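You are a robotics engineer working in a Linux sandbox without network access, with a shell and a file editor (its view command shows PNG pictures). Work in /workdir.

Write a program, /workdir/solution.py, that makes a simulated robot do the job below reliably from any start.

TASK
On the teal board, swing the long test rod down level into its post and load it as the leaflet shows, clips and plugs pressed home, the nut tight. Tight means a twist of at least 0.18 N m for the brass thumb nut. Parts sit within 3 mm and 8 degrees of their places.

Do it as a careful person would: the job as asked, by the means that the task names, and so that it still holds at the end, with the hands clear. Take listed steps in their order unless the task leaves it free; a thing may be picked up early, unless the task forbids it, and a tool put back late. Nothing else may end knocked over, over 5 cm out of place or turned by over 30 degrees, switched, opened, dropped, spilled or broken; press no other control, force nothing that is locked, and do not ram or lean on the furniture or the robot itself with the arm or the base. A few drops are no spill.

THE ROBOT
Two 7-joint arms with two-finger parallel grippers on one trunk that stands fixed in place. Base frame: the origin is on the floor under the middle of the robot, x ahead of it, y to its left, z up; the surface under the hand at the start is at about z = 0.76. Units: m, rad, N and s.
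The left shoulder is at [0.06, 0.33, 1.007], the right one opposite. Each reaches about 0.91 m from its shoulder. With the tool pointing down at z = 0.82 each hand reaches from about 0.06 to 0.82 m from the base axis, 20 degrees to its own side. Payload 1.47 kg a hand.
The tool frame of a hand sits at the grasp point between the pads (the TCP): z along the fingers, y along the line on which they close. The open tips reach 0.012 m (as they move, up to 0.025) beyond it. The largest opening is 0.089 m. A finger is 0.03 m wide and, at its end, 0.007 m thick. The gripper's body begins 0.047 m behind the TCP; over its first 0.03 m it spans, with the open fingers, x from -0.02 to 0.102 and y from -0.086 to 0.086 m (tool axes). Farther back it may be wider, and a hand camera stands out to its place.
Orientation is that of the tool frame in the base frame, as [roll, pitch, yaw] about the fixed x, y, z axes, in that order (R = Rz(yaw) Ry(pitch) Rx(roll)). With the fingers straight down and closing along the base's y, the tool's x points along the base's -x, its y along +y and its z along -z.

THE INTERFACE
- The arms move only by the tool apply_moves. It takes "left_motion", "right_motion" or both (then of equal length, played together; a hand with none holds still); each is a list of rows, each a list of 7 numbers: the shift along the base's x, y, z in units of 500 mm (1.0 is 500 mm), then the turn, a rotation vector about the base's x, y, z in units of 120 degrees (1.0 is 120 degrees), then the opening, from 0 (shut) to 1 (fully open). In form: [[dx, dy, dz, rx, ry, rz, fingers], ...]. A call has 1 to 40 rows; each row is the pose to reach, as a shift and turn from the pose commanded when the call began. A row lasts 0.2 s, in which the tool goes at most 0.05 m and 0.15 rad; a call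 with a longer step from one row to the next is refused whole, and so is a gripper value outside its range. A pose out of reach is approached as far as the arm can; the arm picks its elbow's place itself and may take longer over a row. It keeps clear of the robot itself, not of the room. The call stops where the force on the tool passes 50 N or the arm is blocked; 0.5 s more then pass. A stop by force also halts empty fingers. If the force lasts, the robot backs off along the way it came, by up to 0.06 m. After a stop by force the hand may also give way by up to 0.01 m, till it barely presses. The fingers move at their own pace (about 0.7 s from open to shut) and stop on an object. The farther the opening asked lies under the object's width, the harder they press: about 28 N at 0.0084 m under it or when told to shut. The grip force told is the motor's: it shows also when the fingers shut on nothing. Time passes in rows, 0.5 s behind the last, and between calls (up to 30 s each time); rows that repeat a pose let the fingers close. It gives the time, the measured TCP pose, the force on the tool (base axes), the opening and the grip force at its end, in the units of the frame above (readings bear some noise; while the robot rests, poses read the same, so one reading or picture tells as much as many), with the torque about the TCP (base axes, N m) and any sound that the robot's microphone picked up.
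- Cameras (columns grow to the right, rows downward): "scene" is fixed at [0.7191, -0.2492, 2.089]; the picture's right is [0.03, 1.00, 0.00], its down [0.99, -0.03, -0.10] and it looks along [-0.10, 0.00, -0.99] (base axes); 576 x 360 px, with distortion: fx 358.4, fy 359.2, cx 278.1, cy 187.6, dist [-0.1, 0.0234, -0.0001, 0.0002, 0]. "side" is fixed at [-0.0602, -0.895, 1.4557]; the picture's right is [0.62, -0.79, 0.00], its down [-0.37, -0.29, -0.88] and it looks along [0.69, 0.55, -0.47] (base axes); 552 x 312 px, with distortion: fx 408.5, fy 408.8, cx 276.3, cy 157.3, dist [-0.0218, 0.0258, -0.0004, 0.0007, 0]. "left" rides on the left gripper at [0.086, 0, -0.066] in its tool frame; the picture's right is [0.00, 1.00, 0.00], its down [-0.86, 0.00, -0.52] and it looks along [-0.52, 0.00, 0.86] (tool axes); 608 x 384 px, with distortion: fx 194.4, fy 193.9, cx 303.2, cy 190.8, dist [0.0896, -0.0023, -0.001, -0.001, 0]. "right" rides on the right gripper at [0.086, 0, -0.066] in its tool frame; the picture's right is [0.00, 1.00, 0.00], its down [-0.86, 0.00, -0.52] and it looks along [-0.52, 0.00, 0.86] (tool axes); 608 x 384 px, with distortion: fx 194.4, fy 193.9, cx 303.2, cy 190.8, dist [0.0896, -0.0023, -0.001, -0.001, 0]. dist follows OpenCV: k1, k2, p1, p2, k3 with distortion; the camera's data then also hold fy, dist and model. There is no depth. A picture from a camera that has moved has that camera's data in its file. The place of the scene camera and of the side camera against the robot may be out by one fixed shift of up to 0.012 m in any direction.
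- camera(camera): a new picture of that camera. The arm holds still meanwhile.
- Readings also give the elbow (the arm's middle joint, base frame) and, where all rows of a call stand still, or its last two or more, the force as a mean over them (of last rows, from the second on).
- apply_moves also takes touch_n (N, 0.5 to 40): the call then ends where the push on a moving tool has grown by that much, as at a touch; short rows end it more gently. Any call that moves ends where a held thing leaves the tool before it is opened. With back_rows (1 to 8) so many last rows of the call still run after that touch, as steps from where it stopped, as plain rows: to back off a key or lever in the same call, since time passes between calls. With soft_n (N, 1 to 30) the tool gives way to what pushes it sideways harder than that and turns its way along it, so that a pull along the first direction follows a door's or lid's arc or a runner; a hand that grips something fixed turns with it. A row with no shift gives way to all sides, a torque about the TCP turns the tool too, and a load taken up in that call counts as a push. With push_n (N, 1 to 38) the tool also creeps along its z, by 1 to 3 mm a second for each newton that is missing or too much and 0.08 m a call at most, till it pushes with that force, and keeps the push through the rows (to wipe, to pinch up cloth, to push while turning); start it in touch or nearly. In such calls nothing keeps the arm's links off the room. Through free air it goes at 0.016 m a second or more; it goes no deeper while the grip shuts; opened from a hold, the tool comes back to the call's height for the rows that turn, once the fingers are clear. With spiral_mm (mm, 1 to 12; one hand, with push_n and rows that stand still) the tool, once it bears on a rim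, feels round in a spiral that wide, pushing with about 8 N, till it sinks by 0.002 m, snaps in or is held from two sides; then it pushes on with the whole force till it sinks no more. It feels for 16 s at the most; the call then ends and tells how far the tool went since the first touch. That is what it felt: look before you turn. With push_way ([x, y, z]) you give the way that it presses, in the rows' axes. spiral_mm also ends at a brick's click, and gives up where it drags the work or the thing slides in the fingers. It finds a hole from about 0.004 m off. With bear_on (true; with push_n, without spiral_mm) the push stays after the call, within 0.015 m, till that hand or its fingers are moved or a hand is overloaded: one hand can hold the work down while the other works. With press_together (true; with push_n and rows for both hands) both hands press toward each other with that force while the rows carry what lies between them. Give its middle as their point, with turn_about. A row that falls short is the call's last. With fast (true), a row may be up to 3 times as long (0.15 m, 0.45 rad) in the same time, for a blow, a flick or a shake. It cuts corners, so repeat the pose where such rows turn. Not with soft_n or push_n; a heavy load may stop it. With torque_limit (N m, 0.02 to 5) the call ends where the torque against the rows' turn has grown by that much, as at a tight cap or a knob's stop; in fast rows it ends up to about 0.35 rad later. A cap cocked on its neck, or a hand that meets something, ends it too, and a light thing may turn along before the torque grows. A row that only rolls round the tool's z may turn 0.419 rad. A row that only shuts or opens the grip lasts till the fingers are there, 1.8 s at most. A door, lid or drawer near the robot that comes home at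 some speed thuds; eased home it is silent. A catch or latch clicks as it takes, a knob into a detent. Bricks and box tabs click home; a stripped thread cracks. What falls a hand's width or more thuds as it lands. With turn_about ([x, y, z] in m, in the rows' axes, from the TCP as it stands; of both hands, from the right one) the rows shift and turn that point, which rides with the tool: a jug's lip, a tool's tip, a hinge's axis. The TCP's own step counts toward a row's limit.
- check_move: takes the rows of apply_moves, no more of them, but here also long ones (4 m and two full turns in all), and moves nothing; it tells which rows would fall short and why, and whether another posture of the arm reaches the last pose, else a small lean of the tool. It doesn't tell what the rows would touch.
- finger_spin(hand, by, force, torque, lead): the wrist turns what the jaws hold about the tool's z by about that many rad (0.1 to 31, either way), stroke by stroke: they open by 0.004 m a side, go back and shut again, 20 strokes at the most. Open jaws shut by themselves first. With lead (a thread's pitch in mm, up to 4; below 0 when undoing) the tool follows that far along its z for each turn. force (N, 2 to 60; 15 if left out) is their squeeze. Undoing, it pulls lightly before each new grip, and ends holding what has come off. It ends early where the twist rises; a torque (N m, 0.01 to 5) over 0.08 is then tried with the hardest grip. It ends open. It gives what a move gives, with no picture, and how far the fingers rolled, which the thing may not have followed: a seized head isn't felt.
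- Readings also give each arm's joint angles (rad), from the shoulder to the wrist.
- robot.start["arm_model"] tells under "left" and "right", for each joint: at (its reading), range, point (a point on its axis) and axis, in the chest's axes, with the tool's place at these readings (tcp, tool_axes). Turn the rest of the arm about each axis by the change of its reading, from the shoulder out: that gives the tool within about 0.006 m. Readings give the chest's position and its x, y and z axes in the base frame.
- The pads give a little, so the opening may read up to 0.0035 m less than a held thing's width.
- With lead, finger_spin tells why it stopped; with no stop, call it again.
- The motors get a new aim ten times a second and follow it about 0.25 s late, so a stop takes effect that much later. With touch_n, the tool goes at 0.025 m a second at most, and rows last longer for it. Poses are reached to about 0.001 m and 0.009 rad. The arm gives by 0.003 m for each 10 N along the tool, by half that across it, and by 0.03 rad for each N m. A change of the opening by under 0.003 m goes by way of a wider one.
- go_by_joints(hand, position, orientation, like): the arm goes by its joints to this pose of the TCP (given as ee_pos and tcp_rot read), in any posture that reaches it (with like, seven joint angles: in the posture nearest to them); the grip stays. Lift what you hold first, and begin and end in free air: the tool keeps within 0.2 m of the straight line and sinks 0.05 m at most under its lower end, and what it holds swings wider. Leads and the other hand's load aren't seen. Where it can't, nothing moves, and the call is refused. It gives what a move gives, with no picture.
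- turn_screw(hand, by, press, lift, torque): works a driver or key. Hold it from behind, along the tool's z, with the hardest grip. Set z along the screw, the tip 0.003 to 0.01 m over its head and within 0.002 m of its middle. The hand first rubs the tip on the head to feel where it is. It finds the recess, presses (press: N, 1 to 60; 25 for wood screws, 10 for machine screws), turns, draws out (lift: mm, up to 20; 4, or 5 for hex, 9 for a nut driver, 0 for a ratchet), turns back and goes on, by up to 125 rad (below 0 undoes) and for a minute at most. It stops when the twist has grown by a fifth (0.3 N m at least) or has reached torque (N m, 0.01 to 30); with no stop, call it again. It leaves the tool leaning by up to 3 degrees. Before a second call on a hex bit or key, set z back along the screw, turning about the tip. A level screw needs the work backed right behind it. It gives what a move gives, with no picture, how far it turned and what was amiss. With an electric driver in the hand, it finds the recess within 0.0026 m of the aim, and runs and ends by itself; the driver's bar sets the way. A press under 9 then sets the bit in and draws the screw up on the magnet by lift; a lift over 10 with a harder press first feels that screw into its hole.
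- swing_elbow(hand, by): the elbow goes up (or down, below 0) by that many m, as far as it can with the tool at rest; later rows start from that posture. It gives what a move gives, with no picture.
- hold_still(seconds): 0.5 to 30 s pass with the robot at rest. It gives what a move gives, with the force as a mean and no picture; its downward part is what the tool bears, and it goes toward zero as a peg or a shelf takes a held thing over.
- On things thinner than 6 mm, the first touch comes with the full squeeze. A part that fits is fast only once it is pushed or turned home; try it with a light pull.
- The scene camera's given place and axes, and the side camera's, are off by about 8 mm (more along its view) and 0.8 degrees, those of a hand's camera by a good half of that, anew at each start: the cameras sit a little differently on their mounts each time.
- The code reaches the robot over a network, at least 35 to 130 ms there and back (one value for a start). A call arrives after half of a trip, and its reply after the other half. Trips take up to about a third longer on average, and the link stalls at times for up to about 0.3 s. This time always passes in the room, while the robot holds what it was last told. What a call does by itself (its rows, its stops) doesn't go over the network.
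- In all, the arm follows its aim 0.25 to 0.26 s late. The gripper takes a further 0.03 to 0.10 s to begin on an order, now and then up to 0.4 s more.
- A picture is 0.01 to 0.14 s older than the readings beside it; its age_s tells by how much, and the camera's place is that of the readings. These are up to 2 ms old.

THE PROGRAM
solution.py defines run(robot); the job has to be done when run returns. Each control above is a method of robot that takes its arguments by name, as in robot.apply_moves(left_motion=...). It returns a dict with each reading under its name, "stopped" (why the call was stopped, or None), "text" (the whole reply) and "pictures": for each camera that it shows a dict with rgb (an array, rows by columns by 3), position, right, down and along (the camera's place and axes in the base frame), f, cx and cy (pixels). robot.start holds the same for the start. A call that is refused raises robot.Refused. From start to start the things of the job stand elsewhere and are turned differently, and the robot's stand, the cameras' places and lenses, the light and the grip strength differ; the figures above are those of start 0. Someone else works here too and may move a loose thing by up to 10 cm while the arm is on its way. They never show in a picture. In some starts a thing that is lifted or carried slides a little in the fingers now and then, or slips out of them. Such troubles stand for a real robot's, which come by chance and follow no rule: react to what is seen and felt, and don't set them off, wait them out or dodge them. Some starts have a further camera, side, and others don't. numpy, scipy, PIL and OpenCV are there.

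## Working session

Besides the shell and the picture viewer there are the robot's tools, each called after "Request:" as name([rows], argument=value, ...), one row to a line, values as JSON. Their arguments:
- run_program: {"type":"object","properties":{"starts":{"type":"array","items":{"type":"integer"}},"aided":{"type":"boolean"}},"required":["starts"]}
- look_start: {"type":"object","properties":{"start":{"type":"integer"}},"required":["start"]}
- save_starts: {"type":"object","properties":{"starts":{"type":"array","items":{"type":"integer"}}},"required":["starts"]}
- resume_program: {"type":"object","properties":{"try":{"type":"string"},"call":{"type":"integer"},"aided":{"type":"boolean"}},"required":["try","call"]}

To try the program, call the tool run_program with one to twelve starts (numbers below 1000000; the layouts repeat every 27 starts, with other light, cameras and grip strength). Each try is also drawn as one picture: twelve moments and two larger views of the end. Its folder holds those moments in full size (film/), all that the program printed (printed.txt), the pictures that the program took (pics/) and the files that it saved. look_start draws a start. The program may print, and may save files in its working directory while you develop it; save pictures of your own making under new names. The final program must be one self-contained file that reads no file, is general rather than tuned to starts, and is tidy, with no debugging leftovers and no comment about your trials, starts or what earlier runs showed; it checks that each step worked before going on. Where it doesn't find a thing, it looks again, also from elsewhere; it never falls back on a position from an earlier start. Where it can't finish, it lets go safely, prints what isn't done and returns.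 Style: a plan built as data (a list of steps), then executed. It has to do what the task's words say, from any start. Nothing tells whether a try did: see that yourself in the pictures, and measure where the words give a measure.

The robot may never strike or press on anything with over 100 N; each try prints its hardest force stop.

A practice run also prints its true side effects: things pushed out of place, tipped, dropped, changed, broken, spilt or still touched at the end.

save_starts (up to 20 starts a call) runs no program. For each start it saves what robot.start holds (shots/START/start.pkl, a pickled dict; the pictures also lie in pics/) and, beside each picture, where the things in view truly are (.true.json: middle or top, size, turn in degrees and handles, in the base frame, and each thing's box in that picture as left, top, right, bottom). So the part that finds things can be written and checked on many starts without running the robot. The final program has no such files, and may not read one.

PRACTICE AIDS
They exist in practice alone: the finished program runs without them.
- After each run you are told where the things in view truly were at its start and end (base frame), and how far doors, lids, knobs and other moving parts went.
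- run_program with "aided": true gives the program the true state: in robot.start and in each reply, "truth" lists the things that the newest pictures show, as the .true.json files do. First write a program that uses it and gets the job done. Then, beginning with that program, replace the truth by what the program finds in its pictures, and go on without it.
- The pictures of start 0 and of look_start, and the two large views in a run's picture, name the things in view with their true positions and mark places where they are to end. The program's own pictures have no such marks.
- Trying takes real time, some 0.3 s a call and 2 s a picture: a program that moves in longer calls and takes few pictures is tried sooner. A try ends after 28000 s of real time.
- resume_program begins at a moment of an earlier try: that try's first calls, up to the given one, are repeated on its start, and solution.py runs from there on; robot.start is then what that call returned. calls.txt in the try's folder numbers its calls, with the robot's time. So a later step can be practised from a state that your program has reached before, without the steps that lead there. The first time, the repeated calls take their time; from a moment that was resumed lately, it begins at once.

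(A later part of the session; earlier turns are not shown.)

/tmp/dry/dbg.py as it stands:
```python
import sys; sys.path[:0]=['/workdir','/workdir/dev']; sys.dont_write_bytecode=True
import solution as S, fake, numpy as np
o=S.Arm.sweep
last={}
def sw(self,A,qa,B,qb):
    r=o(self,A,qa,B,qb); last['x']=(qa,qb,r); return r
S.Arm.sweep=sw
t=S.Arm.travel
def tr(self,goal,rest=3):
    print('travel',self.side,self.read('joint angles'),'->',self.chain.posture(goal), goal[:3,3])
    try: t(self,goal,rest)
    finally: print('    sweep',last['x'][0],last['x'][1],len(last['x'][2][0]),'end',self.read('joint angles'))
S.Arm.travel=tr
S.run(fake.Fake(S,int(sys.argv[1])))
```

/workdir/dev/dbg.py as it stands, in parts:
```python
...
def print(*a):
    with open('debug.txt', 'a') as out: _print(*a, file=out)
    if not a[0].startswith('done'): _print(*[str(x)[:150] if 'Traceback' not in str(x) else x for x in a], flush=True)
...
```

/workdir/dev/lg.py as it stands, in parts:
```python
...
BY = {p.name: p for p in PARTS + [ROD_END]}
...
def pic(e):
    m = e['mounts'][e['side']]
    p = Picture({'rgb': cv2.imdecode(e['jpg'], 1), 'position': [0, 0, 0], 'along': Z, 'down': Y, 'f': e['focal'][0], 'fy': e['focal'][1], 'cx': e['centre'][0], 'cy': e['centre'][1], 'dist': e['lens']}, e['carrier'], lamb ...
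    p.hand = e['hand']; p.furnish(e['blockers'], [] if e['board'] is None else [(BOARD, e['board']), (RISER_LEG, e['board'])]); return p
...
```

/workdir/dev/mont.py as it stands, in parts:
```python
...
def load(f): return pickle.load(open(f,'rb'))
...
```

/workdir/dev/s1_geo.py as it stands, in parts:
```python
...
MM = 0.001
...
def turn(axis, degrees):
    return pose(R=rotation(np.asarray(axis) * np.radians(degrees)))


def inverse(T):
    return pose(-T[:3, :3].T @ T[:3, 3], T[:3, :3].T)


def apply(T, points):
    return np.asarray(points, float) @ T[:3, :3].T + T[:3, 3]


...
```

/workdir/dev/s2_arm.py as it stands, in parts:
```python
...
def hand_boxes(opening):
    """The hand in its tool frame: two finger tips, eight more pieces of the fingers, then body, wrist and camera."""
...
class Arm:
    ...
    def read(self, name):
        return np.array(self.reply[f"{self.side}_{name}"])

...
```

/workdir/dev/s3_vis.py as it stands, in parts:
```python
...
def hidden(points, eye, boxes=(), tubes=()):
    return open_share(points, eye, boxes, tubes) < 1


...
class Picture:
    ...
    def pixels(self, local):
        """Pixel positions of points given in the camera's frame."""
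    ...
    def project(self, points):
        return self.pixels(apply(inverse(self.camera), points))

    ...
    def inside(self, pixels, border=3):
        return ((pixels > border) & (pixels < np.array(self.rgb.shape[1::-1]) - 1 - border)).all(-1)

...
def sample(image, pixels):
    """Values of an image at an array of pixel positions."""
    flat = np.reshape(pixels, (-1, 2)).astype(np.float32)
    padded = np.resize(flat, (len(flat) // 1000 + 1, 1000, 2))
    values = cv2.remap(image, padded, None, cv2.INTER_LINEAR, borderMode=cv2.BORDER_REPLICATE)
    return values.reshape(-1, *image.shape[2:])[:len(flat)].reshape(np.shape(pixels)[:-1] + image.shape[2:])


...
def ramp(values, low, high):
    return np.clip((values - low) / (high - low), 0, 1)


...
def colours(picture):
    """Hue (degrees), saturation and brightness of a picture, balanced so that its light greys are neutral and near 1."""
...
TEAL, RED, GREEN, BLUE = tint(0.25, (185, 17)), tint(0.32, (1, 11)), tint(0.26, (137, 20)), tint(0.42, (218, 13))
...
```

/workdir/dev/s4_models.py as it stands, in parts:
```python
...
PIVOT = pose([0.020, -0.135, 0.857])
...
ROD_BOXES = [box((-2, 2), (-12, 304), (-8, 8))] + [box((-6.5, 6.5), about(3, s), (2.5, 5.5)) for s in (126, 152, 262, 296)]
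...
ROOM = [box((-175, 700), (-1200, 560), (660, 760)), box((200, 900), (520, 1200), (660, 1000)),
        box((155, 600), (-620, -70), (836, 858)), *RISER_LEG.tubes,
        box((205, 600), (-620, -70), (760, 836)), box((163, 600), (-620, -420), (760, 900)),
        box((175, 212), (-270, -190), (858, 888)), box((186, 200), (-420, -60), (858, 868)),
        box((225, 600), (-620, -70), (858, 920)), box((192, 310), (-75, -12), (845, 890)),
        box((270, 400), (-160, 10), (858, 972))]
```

```bash
cd /workdir; cat dev/s9_work.py dev/dbg.py
```

```text
# ---------------------------------------------------------------- doing the work

class Fitter(Bench):
    """The steps of the job. Each looks first at how things stand, so any of them can be tried again."""

    def is_home(self, part, T, above=0.0):
        """Whether a part is in its place, or no more than a given height straight above it."""
        home = self.board @ part.seat
        distance, angle = part.differ(T, shifted(home, Z * np.clip(T[2, 3] - home[2, 3], -0.002, above)))
        return distance < 0.0025 and angle < (12 if above else 7)

    def back_off(self, arm, opening, way):
        arm.fingers(opening)
        arm.hold = None
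        arm.straight(shifted(arm.tool, 0.04 * way), rest=2, touch_n=15)

    def confirm(self, arm, part):
        """Make sure that a part still lies where it was found."""
        picture = self.picture(arm, part)
        T = sharpen([picture], part, self.places[part], (0.001,) * 3 + (0.02,) * 3)
        if picture.sees(apply(T, part.shape.hull)).mean() > 0.4 and shown(picture, part, T) < 0.4:
            raise Trouble(f"the {part.name} is no longer where it was")

    def approach(self, arm, tool, width, part=None, leeway=0.0035):
        """Bring the open fingers round something, and shut them on it."""
        self.park(self.other(arm))
        arm.prepare(width + 2 * FINGER_PLAY)
        arm.travel(tool @ pose([0, 0, -0.05]))
        try:
            if part:
                self.confirm(arm, part)
            arm.settle(tool @ pose([0, 0, -0.05]), 0.5 * MM)
            if arm.straight(tool, rest=3, touch_n=4) is None:
                arm.settle(tool)
            if part:
                self.confirm(arm, part)
            if apart(arm.tool, tool)[0] > 0.003:
                arm.failures.append(tool)
                raise Trouble("something is in the fingers' way")
            arm.fingers(0)
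            if not -leeway < arm.opening - width < 0.0035:
                arm.failures.append(tool)
                raise Trouble(f"the fingers shut to {arm.opening / MM:.0f} mm instead of {width / MM:.0f}")
        except Trouble:
            self.back_off(arm, width + 2 * FINGER_PLAY, -tool[:3, 2])
            raise

    def pick(self, part, arm, grasp):
        self.approach(arm, self.places[part] @ grasp.tool, grasp.width, part, 0.7 * grasp.width if grasp.rough else 0.0035)
        start, planned = self.places.pop(part), inverse(grasp.tool) @ pose(grasp.tool[:3, 3])
        miss = offset(planned, inverse(arm.tool) @ start @ pose(grasp.tool[:3, 3]))
        T = nudged(planned, miss * [1, 0, 1, 0, 1, 0]) @ pose(-grasp.tool[:3, 3])
        arm.hold = Hold(part, T, arm.opening if grasp.rough else grasp.width, grasp.rough)
        self.rise(arm, 0.022 + part.entry * (part.differ(start, self.board @ part.seat)[0] < part.entry), 0.005)
        self.check_hold(arm)

    def rise(self, arm, most, step):
        """Go straight up, as far as there is room."""
        hand, boxes = arm.tool @ hand_boxes(arm.opening), self.boxes()
        least = min(MM, gaps(hand, boxes).min())
        heights = itertools.takewhile(lambda h: gaps(shifted(hand, h * Z), boxes).min() >= least, np.arange(0.006, most + MM, 0.004))
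        arm.straight(shifted(arm.tool, max(heights, default=0.004) * Z), step=step, rest=2)

    def still_held(self, arm):
        """Raise if the part has turned to another width in the fingers, or has left them and must lie somewhere below."""
        hold = arm.hold
        if arm.emptied:
            below, arm.hold = resting(hold.part, self.board, (arm.tool @ hold.T)[None])[0], None
            arm.fingers(hold.width)
            self.rise(arm, 0.07, 0.02)
            self.places[hold.part] = below
            raise Trouble(f"the {hold.part.name} slipped out of the fingers")
        if abs(arm.opening - hold.width) > 0.005 and not hold.rough:
            hold.width, hold.rough = arm.opening, True
            raise Trouble(f"the {hold.part.name} has turned in the fingers")

    def carry(self, arm, tool):
        """Take the held part to a tool pose, slowly and low over the board, so that it could not fall far."""
        try:
            arm.travel(tool, preferred=functools.partial(low_ways, arm, self.board))
        finally:
            self.still_held(arm)

    def check_hold(self, arm):
        """See how the part sits between the pads now; returns how far it is from where it was thought to be."""
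        self.still_held(arm)
        if arm.hold.rough:
            return 0.0
        part, picture = arm.hold.part, self.picture(arm)
        expected = picture.carrier @ arm.hold.T
        T = fit_in_hand(picture, part, expected)
        if shown(picture, part, T) < 0.4:
            return 0.0
        arm.hold.T = inverse(picture.carrier) @ T
        return np.linalg.norm(apply(T, part.shape.hull) - apply(expected, part.shape.hull), axis=1).max()

    def hover(self, arm, goal, height):
        """Bring the held part to a height above a goal pose; returns the tool's pose for the goal itself."""
        for _ in range(4):
            tool = goal @ inverse(arm.hold.T)
            above = shifted(tool, height * Z)
            distance, angle = apart(arm.tool, above)
            if distance > 0.006 or angle > 6:
                if gaps(shifted(tool, (arm.hold.part.proud + 0.004) * Z) @ hand_boxes(arm.opening), self.boxes()).min() < 0:
                    raise Trouble(f"the {arm.hold.part.name} sits badly in the fingers")
                self.carry(arm, above)
            arm.settle(above)
            if self.check_hold(arm) < 0.0015:
                tool = goal @ inverse(arm.hold.T)
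                arm.settle(shifted(tool, height * Z))
                return tool
        raise Trouble(f"the {arm.hold.part.name} does not stay put in the fingers")

    def lower(self, arm, depth):
        """Go straight down to a height, or till the touch."""
        arm.straight(shifted(arm.tool, Z * (depth - arm.tool[2, 3])), step=0.005, rest=2, touch_n=3)
        self.still_held(arm)

    def let_go(self, arm):
        part, T = arm.hold.part, arm.tool @ arm.hold.T
        self.back_off(arm, arm.opening + 2 * FINGER_PLAY, Z)
        self.places[part] = T

    def set_down(self, arm, goal):
        self.lower(arm, self.hover(arm, goal, 0.02 if arm.hold.rough else 0.012)[2, 3] - 0.003)
        self.let_go(arm)

    def put_aside(self, arm):
        """Put down what a hand holds, however it sits in the fingers."""
        self.still_held(arm)
        part, boxes = arm.hold.part, self.boxes()
        turns = part.rests + [pose(R=(arm.tool @ arm.hold.T)[:3, :3])]
        stops = [(3.0 * (T is turns[-1]), stop) for spot in free_spots(self.board, boxes) for T in turns
                 for stop in alike(part, put_down(part, self.board, spot, [T]))]
        options = [(cost + lean_cost((stop @ inverse(arm.hold.T))[2, 2]), [shifted(stop, 0.012 * Z) @ inverse(arm.hold.T)]) for cost, stop in stops]
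        self.carry(arm, choose([arm], options, arm.hold.width, boxes)[1][0])
        self.lower(arm, arm.tool[2, 3] - 0.02)
        self.let_go(arm)

    def insert(self, arm, goal):
        """Put the held part into its place, feeling for the way in, and press it as far home as this grip allows.

        Returns whether it was heard to snap in.
        """
        part, clicks = arm.hold.part, arm.clicks
        for aside in (0.0, 0.004, -0.004):
            tool = self.hover(arm, shifted(goal, -part.proud * Z), part.entry + 0.007)
            if aside:
                arm.settle(shifted(arm.tool, aside * unit(np.cross(tool[:3, 1], Z))))
            self.lower(arm, tool[2, 3] + part.proud - 0.002)
            if arm.tool[2, 3] - tool[2, 3] > part.proud + 0.0025 and arm.clicks == clicks:
                arm.push(12, spiral_mm=4)
                self.still_held(arm)
            if arm.tool[2, 3] - tool[2, 3] < max(part.proud + 0.003, part.entry / 2) or arm.clicks > clicks:
                break
            arm.straight(shifted(arm.tool, Z * (tool[2, 3] + part.entry + 0.007 - arm.tool[2, 3])), rest=2)
        else:
            raise Trouble(f"the {part.name} does not go in")
        if part.push and not part.proud:
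            arm.push(part.push, 1.6)
        self.let_go(arm)
        return arm.clicks > clicks

    def seen_in_seat(self, arm, part, heights):
        """Whether a picture from where the hand is shows a part in its place, or at one of these heights above it."""
        picture = self.picture(arm, part)
        T = in_seat([picture], part, self.board, heights)
        if shown(picture, part, T) < 0.6:
            return False
        self.places[part] = T
        return True

    def press(self, part):
        """Press a part home from above with shut fingers."""
        top = apply(self.board @ part.seat, [0, 0, part.shape.hull[:, 2].max()])
        options = [((lean / 15) ** 2, [pose(top + 0.012 * Z) @ attitude(yaw, lean) @ pose([0, 0, -tip_reach(0)])])
                   for yaw in range(0, 360, 15) for lean in (0, 8, -8, 16, -16)]
        arm, (tool,) = choose(self.arms, options, 0.0, self.boxes(part), 0.0)
        self.park(self.other(arm))
        arm.prepare(0.0)
        arm.travel(shifted(tool, 0.01 * Z))
        clicks = arm.clicks
        arm.straight(shifted(tool, -0.014 * Z), step=0.005, rest=2, touch_n=4)
        arm.push(part.push, 4.0)
        tips = apply(arm.tool, [[x, 0, tip_reach(0)] for x in (-0.01, 0.01)])
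        arm.straight(shifted(arm.tool, 0.04 * Z), rest=2)
        if arm.clicks == clicks and abs(tips[:, 2].min() - top[2]) > 0.002:
            raise Trouble(f"the {part.name} is not pressed home")
        if not self.seen_in_seat(arm, part, [0.0]) and not self.is_home(part, self.find(part)):
            raise Trouble(f"the {part.name} has not stayed in its place")

    def fit(self, part):
        """Bring a part to its place, by way of fresh grips where one won't do, and see that it is home."""
        play, snapped = (part.entry - 0.003 if part.push or part.proud else 0.0), False
        for _ in range(7):
            if self.is_home(part, self.find(part), play):
                break
            carry, direct = plan_move(self.arms, part, self.places[part], self.board, self.boxes(part))
            if carry is None:
                raise Trouble(f"no hand can get at the {part.name}")
            self.pick(part, carry.arm, carry.grasp)
            if not direct:
                self.set_down(carry.arm, carry.goal)
                continue
            snapped = self.insert(carry.arm, carry.goal)
            if self.seen_in_seat(carry.arm, part, [0.0] if snapped else np.arange(0, play + MM, MM)):
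                break
        else:
            raise Trouble(f"the {part.name} is not in its place")
        if part.push and not snapped:
            self.press(part)

    def see_rod(self):
        tip = apply(self.rod(self.rod_angle), [0, 0.27, 0])
        for distance in (0.13, 0.25):
            angle = self.measure_rod(self.look(ROD_END, tip, distance, lambda yaws, ways: 6 * (1 + ways[:, 0])))
            if angle is not None:
                self.rod_angle = angle
                return angle
        raise Trouble("the rod's end is not in view")

    def lead_rod(self, start):
        """Take the rod beyond the post, lead it down its arc and press it in; or, if no arm can, lead it most of the way."""
        def tools(grip, first, last, count):
            return [self.rod(angle) @ grip for angle in np.linspace(first, last, count)]
        options = [(2 * lean_cost(grip[2, 2]) + 3 * bool(end), tools(grip, start, end, 6)) for grip, end in rod_grips(start)]
        arm, chosen = choose(self.arms, options, ROD_WIDTH, self.boxes(ROD_END))
        grip = inverse(self.rod(start)) @ chosen[0]
        self.approach(arm, chosen[0], ROD_WIDTH)
        stopped = arm.follow(tools(grip, start, min(start, OVER_POST), 24), rest=2, soft_n=15)
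        if not stopped and np.allclose(chosen[-1], self.rod(0) @ grip):
            arm.follow(tools(grip, min(start, OVER_POST), -0.8, 10), rest=2, touch_n=8)
            if apart(arm.tool, chosen[-1])[0] < 0.012:
                arm.push(10, 1.6)
        self.rod_angle = min(np.arange(0, 60, 0.5), key=lambda angle: apart(self.rod(angle) @ grip, arm.tool)[0])
        self.back_off(arm, ROD_WIDTH + 2 * FINGER_PLAY, -arm.tool[:3, 2])

    def swing_rod(self):
        angle = self.see_rod()
        for _ in range(3):
            self.lead_rod(angle)
            angle = self.see_rod()
            if abs(angle) <= 0.5:
                self.rod_angle = 0.0
                return
        raise Trouble("the rod is not level in its post")

    def tighten_nut(self):
        """Take the nut squarely from above and run it down the pin till it is tight."""
        if not self.is_home(NUT, self.places.get(NUT, np.eye(4)), NUT.entry - 0.003):
            self.fit(NUT)
        width, axis = NUT.holds[0][1] * MM, apply(self.board @ NUT.seat, [0, 0, 0]) * [1, 1, 0]
        middle = axis + Z * (min(self.places[NUT][2, 3], NUT.seat[2, 3] + NUT.proud) + 0.0055)
        options = [(0.0, [pose(middle + Z * tip_reach(width)) @ attitude(yaw)]) for yaw in range(0, 360, 15)]
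        arm, (tool,) = choose(self.arms, options, width, self.boxes(NUT))
        self.approach(arm, tool, width)
        arm.push(6)
        tight = 0
        for _ in range(6):
            arm.reply = self.robot.finger_spin(hand=arm.side, by=20, force=15, torque=NUT_TORQUE, lead=NUT_PITCH)
            tight = tight + 1 if "rose to the torque" in arm.reply["text"] else 0
            if tight == 2:
                break
        self.back_off(arm, width + 2 * FINGER_PLAY, Z)
        self.places[NUT] = self.board @ NUT.seat
        if not self.is_home(NUT, self.find(NUT)) or tight < 2:
            raise Trouble("the nut is not tight on the weights")

    def clear_hands(self):
        for arm in self.arms:
            if arm.hold:
                with contextlib.suppress(Trouble):
                    self.put_aside(arm)
            if arm.hold:
                self.lower(arm, TABLE)
                self.let_go(arm)

    def withdraw(self):
        for arm in sorted(self.arms, key=lambda arm: arm.tool[2, 3]):
            self.park(arm)


NUT_TORQUE, NUT_PITCH = 0.3, 1.25
TRIES = 10
PLAN = [("find the board and the parts", Fitter.survey),
        ("press the rest post into its socket", Fitter.fit, POST),
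        ("swing the rod down into the post", Fitter.swing_rod),
        ("clip the bubble level onto the rod", Fitter.fit, LEVEL),
        ("clip the saddle onto the rod's end", Fitter.fit, SADDLE),
        ("put the large weight on the saddle", Fitter.fit, LARGE),
        ("put the medium weight on it", Fitter.fit, MEDIUM),
        ("put the small weight on it", Fitter.fit, SMALL),
        ("put the thumb nut on the pin", Fitter.fit, NUT),
        ("tighten the thumb nut", Fitter.tighten_nut),
        ("press the power plug into its socket", Fitter.fit, PLUG),
        ("take the hands clear", Fitter.withdraw)]


def attempt(fitter, title, step, *arguments):
    for _ in range(TRIES):
        try:
            step(fitter, *arguments)
            print("done:", title)
            return True
        except (Trouble, fitter.robot.Refused) as trouble:
            print(f"trouble ({title}): {trouble}")
            with contextlib.suppress(Trouble):
                fitter.clear_hands()
    return False


def run(robot):
    fitter = Fitter(robot)
    for i, step in enumerate(PLAN):
        if not attempt(fitter, *step):
            print("NOT DONE:", "; ".join(title for title, *_ in PLAN[i:-1]) or step[0])
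            if fitter.board is not None:
                attempt(fitter, *PLAN[-1])
            return


# ================================================================ DEV ONLY
import pickle, time, traceback
np.set_printoptions(precision=2, suppress=True, linewidth=200)
_S = {'f': None, 'n': 0, 't': 0.0, 'calls': 0, 'log': []}
def _rel(part, T):
    f = _S['f']; c = apply(inverse(f.board) @ T, part.middle) * 1000; d, a = part.differ(T, f.board @ part.seat) if part.seat is not None else (1, 0)
    if d < .02: return 'seat+%s a%.1f' % ((apply(T, part.middle) - apply(f.board @ part.seat, part.middle)) * 1000, a)
    return '%s tilt %.0f' % (c.round(), np.degrees(np.arccos(np.clip(T[2, 2], -1, 1))))
_TRUE = {'rest post': 'forked rest post', 'bubble level': 'clip-on bubble level', 'large weight': 'large test weight', 'medium weight': 'medium test weight', 'small weight': 'small test weight', 'thumb nut': 'brass thumb nut', 'power plug': 'power link plug', 'weight saddle': 'weight saddle'}
def _true(part, T, axes=np.eye(3)):
    t = [t for t in _S.get('truth') or [] if t['name'] == _TRUE.get(part.name)]
    return 'TRUE-est %s tilt %+.0f' % (((t[0]['centre'] - apply(T, part.middle)) @ axes * 1000).round(1), t[0].get('tilt', 0) - np.degrees(np.arccos(min(1, T[2, 2])))) if t else ''
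_print = print
def _say(*a):
    with open('debug.txt', 'a') as out: _print('  [%.0f #%d p%d]' % (_S['t'], _S['calls'], _S['n']), *a, file=out)
def print(*a):
    with open('debug.txt', 'a') as out: _print(*a, file=out)
    if not a[0].startswith('done'): _print(*[str(x)[:150] if 'Traceback' not in str(x) else x for x in a], flush=True)
def _wrap(owner, name, after):
    old = getattr(owner, name) if isinstance(owner, type) else globals()[name]
    def new(*a, **k):
        r = old(*a, **k); after(r, *a, **k); return r
    setattr(owner, name, new) if isinstance(owner, type) else globals().__setitem__(name, new)
def _state(f):
    return {'board': f.board, 'easel': f.easel, 'rod': f.rod_angle, 'places': {p.name: T for p, T in f.places.items()}, 'mounts': {a.side: m for a, m in f.mounts.items()},
            'hold': {a.side: a.hold and (a.hold.part.name, a.hold.T, a.hold.width, a.hold.rough) for a in f.arms}, 'order': {a.side: a.order for a in f.arms},
            'reply': {a.side: {k: v for k, v in a.reply.items() if k not in ('pictures', 'arm_model')} for a in f.arms}, 'calls': _S['calls']}
def _picture(p, f, arm, subject=None):
    _S['calls'] += 1; _S['n'] += 1; p.number = _S['n']
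    _S['log'].append(dict(_state(f), n=_S['n'], side=arm.side, subject=subject and subject.name, carrier=p.carrier, hand=p.hand, blockers=p.blockers, fits=[], truth=_S.get('truth'),
                          jpg=cv2.imencode('.png', np.uint8(p.rgb))[1], focal=p.focal, centre=p.centre, lens=p.lens))
def _shown(r, p, part, T):
    if hasattr(p, 'number'): _S['log'][p.number - 1]['fits'].append((part.name, T, r))
def _rows(r, arm, twists, **k):
    _S['calls'] += 1; _S['t'] = arm.reply.get('time', 0)
    extra = [l for l in arm.reply['text'].splitlines() if not l.startswith(('left_', 'right_', 'time', 'chest', 'left joints', 'right joints')) and l.strip()]
    if r or 'push_n' in k or any('heard' in l for l in extra):
        h = arm.hold
        _say(arm.side, {a: b for a, b in k.items() if a != 'push_way'}, 'F', arm.read('wrist_force'), 'w%.1f' % (arm.opening * 1000), _rel(h.part, arm.tool @ h.T) if h else (arm.tool[:3, 3] - _S['f'].board[:3, 3]) * 1000, '|', ' / '.join(extra)[:260])
_wrap(Bench, 'picture', _picture); _wrap(None, 'shown', _shown); _wrap(Arm, 'rows', _rows)
def _last(k): return ','.join('%.2f' % e['fits'][-1][2] for e in _S['log'][-k:] if e['fits'])
_wrap(Bench, 'survey', lambda r, f: _say('board', f.board[:2, 3] * 1000, *['%s %s;' % (p.name[-6:], _rel(p, T)) for p, T in f.places.items()]))
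_wrap(Bench, 'inspect', lambda r, f, part, g: _say('inspect', part.name, _rel(part, g), '->', r is not None and _rel(part, r), _last(2), _true(part, g if r is None else r)))
_wrap(Bench, 'measure_rod', lambda r, f, p: _say('rod', r, _last(1)))
_wrap(None, 'plan_move', lambda r, *a: r[0] and _say('plan', 'ROUGH' * r[0].grasp.rough, r[0].arm.side, '%.1f' % r[0].cost, r[0].grasp.kind, 'direct' if r[1] else 'stage ' + _rel(a[1], r[0].goal)))
_wrap(Fitter, 'check_hold', lambda r, f, arm: _say('hold moved %.1f' % (r * 1000), _last(1), 'w%.1f' % (arm.opening * 1000), _true(arm.hold.part, arm.tool @ arm.hold.T, arm.tool[:3, :3])))
_wrap(Fitter, 'seen_in_seat', lambda r, f, arm, part, h: _say('seen in seat', r, _rel(part, f.places[part]), _last(1), _true(part, f.places[part])))
_wrap(Fitter, 'confirm', lambda r, f, arm, part: _say('confirm', _last(1)))
_wrap(Fitter, 'is_home', lambda r, f, part, T, above=0: part.differ(T, f.board @ part.seat)[0] < .02 and _say('home?', part.name, r, _rel(part, T), _last(1)))
_init = Bench.__init__
def _new_init(f, robot):
    _S['f'] = f
    if RESUME:
        robot.start['arm_model'] = pickle.load(open('/workdir/shots/%d/start.pkl' % RESUME['layout'], 'rb'))['arm_model']
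    _init(f, robot)
    spin, cam = robot.finger_spin, robot.camera
    def camera(**k):
        r = cam(**k); _S['truth'] = r.get('truth'); return r
    robot.camera = camera
    def finger_spin(**k):
        r = spin(**k); _S['calls'] += 1
        _say('spin', (np.array(r[k['hand'] + '_ee_pos']) - f.board[:3, 3]) * 1000, ' / '.join(l for l in r['text'].splitlines() if not l.startswith(('left_', 'right_', 'time', 'chest', 'left joints', 'right joints')))[:260]); return r
    robot.finger_spin = finger_spin
    if RESUME:
        e = pickle.load(open(RESUME['log'], 'rb'))[RESUME['picture'] - 1]; by = {p.name: p for p in PARTS}
        f.board, f.easel, f.rod_angle, f.places = e['board'], e['easel'], e['rod'], {by[n]: T for n, T in e['places'].items()}
        for a in f.arms:
            f.mounts[a], a.order = e['mounts'][a.side], e['order'][a.side]; h = e['hold'][a.side]; a.hold = h and Hold(by[h[0]], *h[1:])
        _S['calls'] = e['calls']
Bench.__init__ = _new_init
RESUME = None
_run = run
def run(robot):
    if RESUME: PLAN[:] = PLAN[RESUME['step']:RESUME.get('until')]
    try: _run(robot)
    except Exception: print(traceback.format_exc())
    finally: pickle.dump(_S['log'], open('log.pk', 'wb'))
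```

```bash
cd /workdir; cat dev/s7_eyes.py
```

```text
# ---------------------------------------------------------------- finding the board

BOARD_FACE = Shape([block((280, 660), (0, 0), (771.7, 772))], spacing=5)


def planar(T, x):
    return nudged(T, np.array([x[0], x[1], 0, 0, 0, x[2]]))


def spot_board(pictures):
    """The board's rough pose: the rectangle that holds most of the teal that the pictures show. None if there is too little."""
    cell, best = 0.005, (0.0, None)
    u, v = np.meshgrid(np.arange(-80, 81) * cell, np.arange(-150, 151) * cell, indexing="ij")
    for yaw in range(-20, 21, 2):
        frame = pose([0.55, 0, 0]) @ turn(Z, yaw)
        ground = apply(frame, np.stack([u, v, np.full(u.shape, BOARD_TOP)], -1))
        teal = np.zeros(u.shape, np.float32)
        for picture in pictures:
            at = picture.project(ground)
            teal = np.maximum(teal, sample(TEAL(picture), at) * picture.inside(at))
        inside, around = (cv2.boxFilter(teal, -1, (133 + rim, 57 + rim), normalize=False, borderType=cv2.BORDER_CONSTANT)
                          for rim in (0, 8))
        score = (2 * inside - around) / (133 * 57)
        i = np.unravel_index(np.argmax(score), score.shape)
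        best = max(best, (score[i], frame @ pose([u[i], v[i], 0])), key=lambda item: item[0])
    if best[0] < 0.3:
        return None
    x = align([(p, BOARD_FACE) for p in pictures], lambda x, i: inverse(pictures[i].camera) @ planar(best[1], x),
              [0.02, 0.02, 0.05], (8, 5, 3), TEAL)
    return planar(best[1], x)


def spot_leaflet(pictures, board):
    """The leaflet's pose in the board's frame, from the grey plate printed in its corner. None if that isn't seen."""
    shifts = np.arange(-48, 49, 3) * MM
    poses = np.array([planar(LEAFLET, x) for x in itertools.product(shifts, shifts, np.radians(np.arange(-12, 13, 2)))])
    inwards = PRINT.points.mean(0) - PRINT.points[::2]
    inwards = unit(inwards - PRINT.tangents[::2] * (inwards * PRINT.tangents[::2]).sum(1, keepdims=True)) * 3.5 * MM
    contrast, count = np.zeros(len(poses)), np.full(len(poses), 20.0)
    for picture in pictures:
        local = inverse(picture.camera) @ board @ poses
        dark, light = ((PRINT.points[::2] + s * inwards) @ local[:, :3, :3].swapaxes(1, 2) + local[:, None, :3, 3] for s in (1, -1))
        at, beside, shade = picture.pixels(dark), picture.pixels(light), np.log(colours(picture)[2] + 0.05)
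        seen = (dark[..., 2] > 0.05) & (sample(depths(picture), at) > 0.1)
        contrast += (np.clip(sample(shade, beside) - sample(shade, at), -0.5, 0.5) * seen).sum(1)
        count += seen.sum(1)
    best = poses[np.argmax(contrast / count)]
    if (contrast / count).max() < 0.2:
        return None
    views = [(p, PRINT) for p in pictures if apply(inverse(p.camera) @ board @ best, PRINT.points)[:, 2].min() > 0.05]
    return planar(best, align(views, lambda x, i: inverse(views[i][0].camera) @ board @ planar(best, x), [0.005, 0.005, 0.05], (3, 2, 1.5)))


# ---------------------------------------------------------------- looking at the bench

OVERVIEWS = [("right", (-90, -90), (-0.15, 0.2), -90), ("right", (-30, -290), (0.1, -0.1), -180),
             ("right", (100, -260), (0.0, -0.45), -270), ("left", (-90, 130), (-0.15, -0.2), 90),
             ("left", (-20, 300), (0.1, 0.1), 180), ("left", (130, 130), (-0.1, 0.4), 270)]
OTHER_VIEWS = [("right", (0, -380), (-0.3, 0.0), -90), ("right", (135, -170), (0.0, -0.9), -270),
               ("right", (-40, -60), (-0.5, 0.0), -60), ("left", (40, 400), (-0.3, 0.0), 90),
               ("left", (150, -40), (0.0, 0.9), 270), ("left", (20, 100), (-0.5, 0.0), 60),
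               ("left", (100, 290), (-0.2, -0.2), 130)]


def around(point):
    return point + np.random.default_rng(0).normal(0, 0.005, (100, 3))


class Bench:
    """The arms, their cameras, and what is known of the things on the table."""

    def __init__(self, robot):
        self.robot = robot
        self.arms = self.left, self.right = [Arm(robot, side, self.obstacles) for side in ("left", "right")]
        self.mounts = {arm: CAMERA_MOUNT for arm in self.arms}
        self.board = None
        self.easel = LEAFLET @ EASEL_AT_MOST
        self.rod_angle = ROD_RAISED
        self.places = {}

    def other(self, arm):
        return self.left if arm is self.right else self.right

    def rod(self, angle):
        return self.board @ PIVOT @ turn(X, angle)

    def boxes(self, without=None):
        """Boxes round all that stands still, leaving out one part or the rod."""
        solids = [self.board @ np.concatenate([MOTOR, ROOM, [self.easel], BOARD.cores[0], PEGS])]
        solids += [[arm.chain.column for arm in self.arms]]
        solids += [] if without is ROD_END else [self.rod(self.rod_angle) @ np.array(ROD_BOXES)]
        return np.concatenate(solids + [T @ part.solids for part, T in self.places.items() if part is not without])

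    def obstacles(self, arm):
        return np.concatenate([self.boxes(), self.other(arm).body()])

    def furnish(self, picture, subject=None):
        picture.furnish(np.concatenate([picture.hand, self.boxes(subject)]), [(BOARD, self.board), (RISER_LEG, self.board)])

    def picture(self, arm, subject=None):
        """A picture from a hand's camera. The tool's place is the mean of the two readings that tell it."""
        data = self.robot.camera(camera=arm.side)["pictures"][arm.side]
        told = pose(data["position"], axes_from(data["along"], np.array(data["down"]))) @ inverse(CAMERA_MOUNT)
        tool = nudged(told, offset(told, arm.tool) / 2)
        picture = Picture(data, tool, lambda: self.mounts[arm])
        picture.arm, picture.hand = arm, tool @ hand_boxes(arm.opening)[:11]
        if self.board is None:
            picture.furnish(picture.hand, [])
        else:
            self.furnish(picture, subject)
        return picture

    def park(self, arm):
        if not arm.parked:
            arm.travel(arm.home, rest=0)

    def viewpoints(self, arms, subject, target, distance, rating):
        """(arm, tool pose) pairs from which a camera has a free view of a point, the best first.

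        rating(yaws, ways) gives the cost of each hand yaw with its way from the point to the camera.
        """
        grid = np.array(list(itertools.product(range(0, 360, 20), (-30, -15, 0, 15, 30, 50, 70), (4, 16, 30), (1, 1.25, 1.6, 2.1))))
        tools = np.array([attitude(yaw, lean) for yaw, lean in grid[:, :2]])
        cameras, off = tools @ CAMERA_MOUNT, np.radians(grid[:, 2:3])
        ways = cameras[:, :3, 1] * np.sin(off) - cameras[:, :3, 2] * np.cos(off)
        eyes = target + ways * distance * grid[:, 3:]
        tools[:, :3, 3] = eyes - cameras[:, :3, 3]
        base = rating(grid[:, 0], ways) + 3 * (grid[:, 3] - 1) + (grid[:, 1] / 60) ** 2 + (grid[:, 2] / 45) ** 2
        boxes, walls, queue = self.boxes(), self.boxes(subject), []
        rim = target + 0.016 * np.array([X, -X, Y, -Y, 0.3 * Z]) + 0.004 * Z
        covered = hidden(rim, rim[-1] + MM * Z, walls)
        for i in np.argsort(base):
            while queue and queue[0][0] < base[i]:
                yield queue.pop(0)[1:]
            cost = base[i] + 6 * (hidden(rim, eyes[i], walls) & ~covered).mean()
            if cost > base[i] + 3 or gaps(tools[i] @ hand_boxes(FULL_OPENING), boxes, 0.02).min() < 1.2 * MARGIN:
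                continue
            for arm in arms:
                q = arm.chain.posture(tools[i])
                if q is not None and gaps(arm.chain.link_boxes(q), boxes).min() > 1.2 * MARGIN:
                    effort = 0.25 * np.abs(q - arm.read("joint angles")).max() + 3 * max(0.0, 0.3 - arm.chain.slack(q))
                    effort += np.linalg.norm(target[:2] - arm.chain.points[0, :2]) + 0.3 * (not self.other(arm).parked)
                    queue = sorted(queue + [(cost + effort, arm, tools[i])], key=lambda item: item[0])
        yield from (item[1:] for item in queue)

    def look(self, subject, target, distance, rating, arms=None):
        """A picture of a point from the best viewpoint that a hand can get to."""
        for arm, tool in itertools.islice(self.viewpoints(arms or self.arms, subject, target, distance, rating), 6):
            try:
                self.park(self.other(arm))
                arm.prepare(FULL_OPENING)
                arm.travel(tool)
            except Trouble:
                continue
            return self.picture(arm, subject)
        raise Trouble("no camera could be brought to a view")

    def overviews(self, views, subject=None):
        """Wide pictures, each given as (hand, point on the board in mm, slant of the view, yaw of the hand)."""
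        pictures = []
        for side, point, slant, yaw in views:
            def rating(yaws, ways):
                return 12 * (1 - ways @ unit([*slant, 1])) + 4 * (1 - np.cos(np.radians(yaws - yaw)))
            target = apply(self.board, [point[0] * MM, point[1] * MM, BOARD_TOP])
            with contextlib.suppress(Trouble):
                pictures.append(self.look(subject, target, 0.28, rating, [getattr(self, side)]))
        return pictures

    def calibrate(self, pictures):
        """Fit the board's pose and both camera mounts to the board's edges in the pictures."""
        for shape, reaches, layer in [(BOARD_FACE, (10, 6, 4, 3), TEAL), (BOARD, (3, 2, 1.5, 1.5), None)]:
            board, known = self.board, {arm: offset(CAMERA_MOUNT, self.mounts[arm]) for arm in self.arms}

            def mount(x, arm):
                return nudged(CAMERA_MOUNT, known[arm] + (x[3:9] if arm is self.left else x[9:]))

            x = align([(p, shape) for p in pictures],
                      lambda x, i: inverse(pictures[i].carrier @ mount(x, pictures[i].arm)) @ planar(board, x),
                      [0.01, 0.01, 0.03] + ([0.008] * 3 + [0.012] * 3) * 2, reaches, layer)
            self.board, self.mounts = planar(board, x), {arm: mount(x, arm) for arm in self.arms}

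    def survey(self):
        """Find the board, set the cameras right by it, and see roughly where everything lies."""
        self.board, self.mounts = None, {arm: CAMERA_MOUNT for arm in self.arms}
        first = [self.picture(arm) for arm in self.arms]
        self.board = spot_board(first)
        if self.board is None:
            self.board = spot_board(first + [Picture(self.robot.camera(camera="scene")["pictures"]["scene"])])
        if self.board is None:
            for arm in self.arms:
                arm.straight(shifted(arm.tool, 0.04 * (Z + arm.sign * Y)), rest=2)
            raise Trouble("the teal board is not in view")
        self.places = {POST: self.board @ POST_IN_HOLDER}
        pictures = self.overviews(OVERVIEWS)
        if len(pictures) < 4:
            raise Trouble("the board could not be seen from enough sides")
        self.calibrate(first + pictures)
        self.places = {POST: self.board @ POST_IN_HOLDER}
        for picture in pictures:
            picture.furnish(picture.hand, [])
        leaflet = spot_leaflet([p for p in pictures if p.arm is self.left], self.board)
        self.easel = self.easel if leaflet is None else leaflet @ EASEL
        for picture in pictures:
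            self.furnish(picture)
        for part in (LEVEL, MEDIUM, SMALL, NUT, PLUG, LARGE, SADDLE):
            guess = self.likeliest(pictures, part, None, [])
            if guess is not None:
                self.places[part] = guess

    def spots(self, pictures, part, near=None, misses=()):
        """Where on the table, or within some 15 cm of a point, the pictures hint at a part."""
        area = TABLE_AREA
        if near is not None:
            area = [np.clip(c, low, high) + np.array([-0.15, 0.15]) for c, (low, high) in zip(apply(inverse(self.board), near), area)]
        taken = [apply(T, other.middle) for other, T in self.places.items() if other is not part]
        return likely_spots(pictures, part, self.board, area, taken + list(misses))

    def likeliest(self, pictures, part, near, tried):
        """The pose that wide pictures suggest for a part, outside of other things and away from the points tried; or None."""
        for _ in range(4):
            spots = self.spots(pictures, part, near, tried)
            if len(spots) == 0:
                break
            guess = search(pictures, part, self.board, spots)[0]
            tried.append(apply(guess, part.middle))
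            if gaps(guess @ part.solids, self.board @ np.r_[MOTOR, ROOM, [self.easel]]).min() > -0.006:
                return guess
        return None

    def leads(self, part):
        """Poses worth a close look: the last known one, then what ever wider searches turn up."""
        searches, misses = [(OVERVIEWS, None), (OTHER_VIEWS, None)], []
        if part in self.places:
            yield self.places[part]
            near = apply(self.places[part], part.middle)
            x, y, _ = apply(inverse(self.board), near) / MM
            side, sign = ("left", 1) if near[1] > 0 else ("right", -1)
            searches.insert(0, ([(side, (x, y), (-0.3, 0), 90 * sign), (side, (x, y), (0, 0.4 * sign), 240 * sign)], near))
        for views, near in searches:
            pictures = self.overviews(views, part)
            for _ in range(2 if near is not None else 3):
                guess = self.likeliest(pictures, part, near, misses)
                if guess is not None and max(shown(picture, part, guess) for picture in pictures) > 0.45:
                    yield guess

    def inspect(self, part, guess):
        """A part's exact pose, from two close pictures of the place where it is thought to be. None if it isn't there."""
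        for _ in range(2):
            self.places[part], middle = guess, apply(guess, part.middle)
            first = self.look(part, middle, 0.13, lambda yaws, ways: 8 * (ways[:, 2] - 0.85) ** 2)
            guess = best_fit([first], part, self.board, around(middle), guess)
            if shown(first, part, guess) < 0.75:
                guess = best_fit([first], part, self.board, np.r_[self.spots([first], part, middle), around(middle)], guess)
            if shown(first, part, guess) < 0.55:
                return None
            if np.linalg.norm(apply(guess, part.middle) - middle) < 0.03:
                break
        self.places[part], middle = guess, apply(guess, part.middle)
        edge_on = guess[:3, 2] * (part is NUT and abs(guess[2, 2]) < 0.8)

        def rating(yaws, ways):
            return 8 * (ways[:, 2] - 0.7) ** 2 + 6 * np.maximum(0, ways @ unit(first.eye - middle) - 0.55) + 10 * np.abs(ways @ edge_on)
        pictures = [first, self.look(part, middle, 0.13, rating)]
        T = best_fit(pictures, part, self.board, around(middle), guess)
        clear = [shown(picture, part, T) for picture in pictures]
        if min(clear) < (0.5 if part.colour else 0.68) or np.mean(clear) < 0.7:
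            return None
        return label_on_top(pictures, part, T) if part in WEIGHTS else T

    def find(self, part):
        for guess in self.leads(part):
            with contextlib.suppress(Trouble):
                T = self.inspect(part, guess)
                if T is not None:
                    self.places[part] = T
                    return T
        self.places.pop(part, None)
        raise Trouble(f"the {part.name} is nowhere to be seen")

    def measure_rod(self, picture):
        """The rod's angle, from its free end in a picture."""
        angles = np.arange(-2, 60, 0.1)
        poses = np.array([self.rod(angle) for angle in angles])
        best = np.argmax(match([picture], ROD_END, poses, 0.8 * MM)[0])
        return angles[best] if shown(picture, ROD_END, poses[best]) > 0.6 else None
```

```bash
cd /workdir; ls -t dev | head -20; cat dev/lg.py dev/gw.py dev/g17.py; ls -t view | head; ls runs | tail -20
```

```text
g21.py
g20.py
s8_grasp.py
g18.py
v2.py
s7_eyes.py
s6_find.py
v1.py
s2_arm.py
tr.sh
g19.py
s4_models.py
s9_work.py
sol_017.py
dbg.py
old_s9_drag.txt
old_s8_drag.txt
g17.py
g16.py
g15.py
"""lg.py RUN n n n ... : crops of logged pictures with their last fit -> view/a.png"""
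exec(open('/workdir/dev/tools.py').read())
np.set_printoptions(precision=2, suppress=True, linewidth=200)
BY = {p.name: p for p in PARTS + [ROD_END]}
def getlog(run): return pickle.load(open(glob.glob(f'/workdir/runs/{run}*/log.pk')[-1], 'rb'))
def pic(e):
    m = e['mounts'][e['side']]
    p = Picture({'rgb': cv2.imdecode(e['jpg'], 1), 'position': [0, 0, 0], 'along': Z, 'down': Y, 'f': e['focal'][0], 'fy': e['focal'][1], 'cx': e['centre'][0], 'cy': e['centre'][1], 'dist': e['lens']}, e['carrier'], lambda: m)
    p.hand = e['hand']; p.furnish(e['blockers'], [] if e['board'] is None else [(BOARD, e['board']), (RISER_LEG, e['board'])]); return p
def bench(e, layout):
    start = pickle.load(open(f'/workdir/shots/{layout % 27}/start.pkl', 'rb'))
    f = Fitter(types.SimpleNamespace(start=start)); f.board, f.easel, f.rod_angle, f.places = e['board'], e['easel'], e['rod'], {BY[n]: T for n, T in e['places'].items()}
    for a in f.arms:
        f.mounts[a], a.order, a.reply = e['mounts'][a.side], e['order'][a.side], e['reply'][a.side]; h = e['hold'][a.side]; a.hold = h and Hold(BY[h[0]], h[1], h[2], len(h) > 3 and h[3])
    return f
if __name__ == '__main__':
    L = getlog(sys.argv[1]); ims = []; full = sys.argv[2] == 'full'
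    for n in sys.argv[2 + full:]:
        e = L[int(n) - 1]; p = pic(e); fits = [(BY[f[0]], f[1]) for f in e['fits'][-1:]]
        if full or not fits: ims.append(label(draw(p, [(q.shape, T) for q, T in fits], zoom=1 if full else .5, size=None), f'p{n}')); continue
        part, T = fits[0]; c = apply(T, part.middle); size = int(np.clip(2.6 * np.linalg.norm(part.shape.hull - part.middle, axis=1).max() * 194 / np.linalg.norm(p.eye - c) * 1.15, 60, 300))
        ims += [label(draw(p, it, c, (size, size), zoom=300 / size), f'p{n} {e["fits"][-1][2]:.2f}') for it in ([], [(part.shape, T)])]
    cv2.imwrite('/workdir/view/a.png', grid(ims, 3 if full else 6))
exec(open('/workdir/dev/g1.py').read().split("if __name__")[0])
import resource
def scene(n, part):
    b = world(n); b.rod_angle = 0 if part is not POST else ROD_RAISED
    for p in PARTS:
        if p is part: break
        b.places[p] = b.board @ p.seat
    return b
def lying(b, part, x, y, yaw, rest): return resting(part, b.board, (pose(apply(b.board, [x * MM, y * MM, .77])) @ turn(Z, yaw) @ rest @ pose(-part.middle))[None])[0]
def mem(): return resource.getrusage(0).ru_maxrss // 1000
def put(arm, T, w):
    q = arm.chain.posture(T); arm.reply = {'stopped': None, f'{arm.side}_ee_pos': T[:3, 3], f'{arm.side}_tcp_rot': Rotation.from_matrix(T[:3, :3]).as_euler('xyz'), f'{arm.side}_opening': w, f'{arm.side}_joint angles': q}; return q is not None
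def px(b, P): L = apply(inverse(b.board), P) * 1000; return np.int32(np.stack([400 - L[..., 1] * .9, 230 - L[..., 0] * .9], -1))
def plan_view(b):
    im = np.full((410, 800, 3), 255, np.uint8)
    for B in sorted(b.boxes(), key=lambda B: B[2, 3] + np.abs(B[2, :3]).sum()):
        top = B[2, 3] + np.abs(B[2, :3]).sum(); g = int(np.clip(235 - (top - .76) * 700, 90, 240))
        cv2.fillConvexPoly(im, cv2.convexHull(px(b, apply(B, list(itertools.product((-1, 1), repeat=3))))), (g, g, g))
    return im
exec(open('/workdir/dev/g16.py').read().split("if __name__ == '__main__':\n  for name")[0] if 0 else open('/workdir/dev/g16.py').read().rsplit("if __name__", 1)[0])
name, b, part, T = [h for h in hard() if h[0] == sys.argv[1]][0]
boxes = b.boxes(part); rng = np.random.default_rng(0)
cube = np.array(list(itertools.product(np.linspace(-1, 1, 7), repeat=3)))
sizes = np.abs(np.linalg.det(part.solids)); points = np.concatenate([apply(T @ B, cube) for B in part.solids]); shares = np.repeat(sizes / sizes.sum() / len(cube), len(cube))
def ev(v, show=False):
    R = attitude(v[0], v[1]) @ turn(X, v[2]); (x, y, z), (x0, y0, z0) = apply(inverse(R), points).T, apply(inverse(R) @ T, part.bulk)
    beside = np.abs(x - x0 - v[3] * MM); tip = z0 + v[4] * MM
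    swept, held = (beside < 0.017) & (z < tip + 0.001), (beside < 0.014) & (z < tip - 0.0015)
    if shares[held].sum() < float(sys.argv[2]): return -1 + shares[held].sum()
    width = np.ptp(y[swept]); tool = R @ pose([x0 + v[3] * MM, y[swept].min() + width / 2, tip - tip_reach(width)])
    D = np.minimum(gaps(tool @ hand_boxes(width + .008), boxes, .02), gaps(tool @ hand_boxes(width), boxes, .02)); s = D.min(1) - ROOM_WANTED
    if show: print(v.round(1), 'w%.0f held %.2f' % (width * 1000, shares[held].sum()), [(int(k), int(D[k].argmin()), round(float(D[k].min()) * 1000, 1)) for k in np.argsort(s)[:4]], [a.side[0] for a in b.arms if strain(a, tool, -tool[:3, 2], boxes) < np.inf])
    return s.min()
V = np.c_[rng.uniform(0, 360, 15000), rng.uniform(-85, 85, 15000), rng.normal(0, 25, 15000), rng.uniform(-22, 22, 15000), rng.uniform(-14, 10, 15000)]
S = np.array([ev(v) for v in V])
for i in np.argsort(-S)[:8]:
    v, s = V[i], S[i]
    for k in range(1500):
        w = v + rng.normal(size=5) * [4, 4, 4, 1.5, 1.5] * rng.choice([.3, 1]); t = ev(w)
        if t > s: v, s = w, t
    print('%.1f' % (s * 1000), end=' '); ev(v, True)
a.png
b.png
leaf.png
s0_right.png
s0_left.png
s0_side.png
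s0_scene.png
015_start114
015_start115
015_start124
015_start127
015_start128
015_start130
015_start132
016_start124
017_start135
017_start136
017_start137
017_start142
017_start143
017_start146
017_start149
017_start152
017_start153
017_start155
017_start157
017_start159
```

View /workdir/view/a.png

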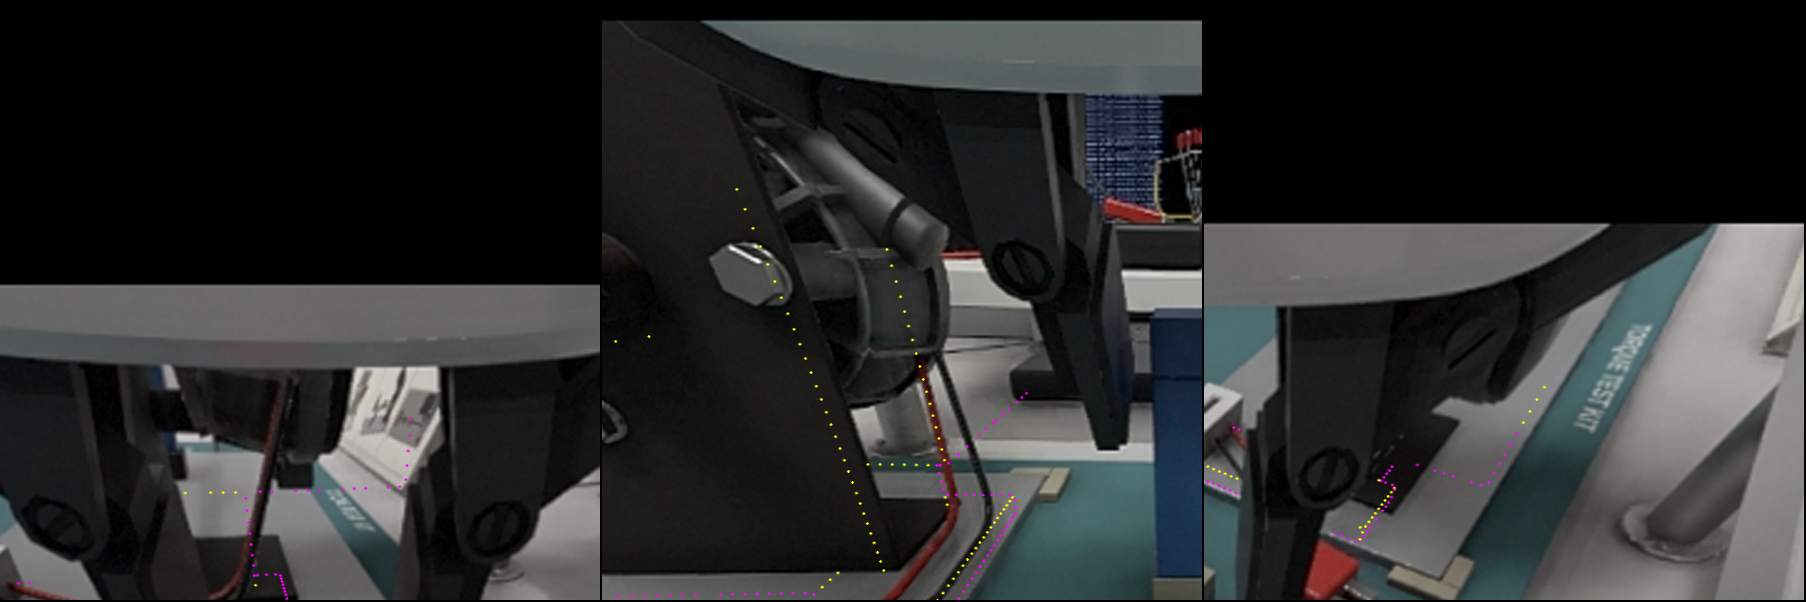

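```bash
cd /workdir; cat > dev/c1.py <<'E'
"""space carving of the motor from logged pictures"""
exec(open('/workdir/dev/lg.py').read().split("if __name__")[0])
S = 3
xs, ys, zs = np.arange(0, 135, S), np.arange(-215, 10, S), np.arange(786, 1010, S)
G = np.stack(np.meshgrid(xs, ys, zs, indexing='ij'), -1).reshape(-1, 3) * MM
free = np.zeros(len(G)); seen = np.zeros(len(G)); n = 0
for run in sorted(glob.glob('/workdir/runs/017_*')):
    L = pickle.load(open(run + '/log.pk', 'rb'))
    board = L[-1]['board']
    for e in L:
        if e['board'] is None or e['n'] < 3 or any(e['hold'].values()): continue
        e = dict(e, mounts=L[-1]['mounts'], board=board); p = pic(e)
        c = apply(board, [.07, -.14, .87])
        if np.linalg.norm(p.eye - c) > .33 or not p.inside(p.project(c), -60): continue
        h, s, v = colours(p)
        light = np.maximum(TEAL(p), ramp(v, .6, .8)); light = cv2.erode(np.float32(light), np.ones((3, 3)))
        # what is in front
        W = apply(board, G); loc = apply(inverse(p.camera), W); at = p.pixels(loc)
        ok = p.inside(at) & (loc[:, 2] > .02)
        others = np.concatenate([e['carrier'] @ hand_boxes(e['reply'][e['side']][e['side'] + '_opening'])[:13], board @ np.array(ROOM), board @ PIVOT @ turn(X, e['rod']) @ np.array(ROD_BOXES)] + [T @ BY[k].solids for k, T in e['places'].items()])
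        others = others.copy(); others[:, :3, :3] *= 1 + .004 / np.linalg.norm(others[:, :3, :3], axis=1, keepdims=True)
        l = sample(light, at) > .6
        idx = np.nonzero(ok & l)[0]
        for k in range(0, len(idx), 20000):
            j = idx[k:k + 20000]; free[j] += ~hidden(W[j], p.eye, others)
        n += 1
    print(run, n, flush=True)
    if n > 150: break
np.save('/tmp/carve.npy', free.reshape(len(xs), len(ys), len(zs)))
E
time python3 dev/c1.py
```

```text
/workdir/runs/017_start135 17
/workdir/runs/017_start136 30
/workdir/runs/017_start137 44
/workdir/runs/017_start142 56
/workdir/runs/017_start143 61
/workdir/runs/017_start146 72
/workdir/runs/017_start149 86
/workdir/runs/017_start152 99
/workdir/runs/017_start153 111
/workdir/runs/017_start155 127
/workdir/runs/017_start157 142
/workdir/runs/017_start159 167
real	1m12.211s
user	1m18.740s
sys	0m10.353s
```

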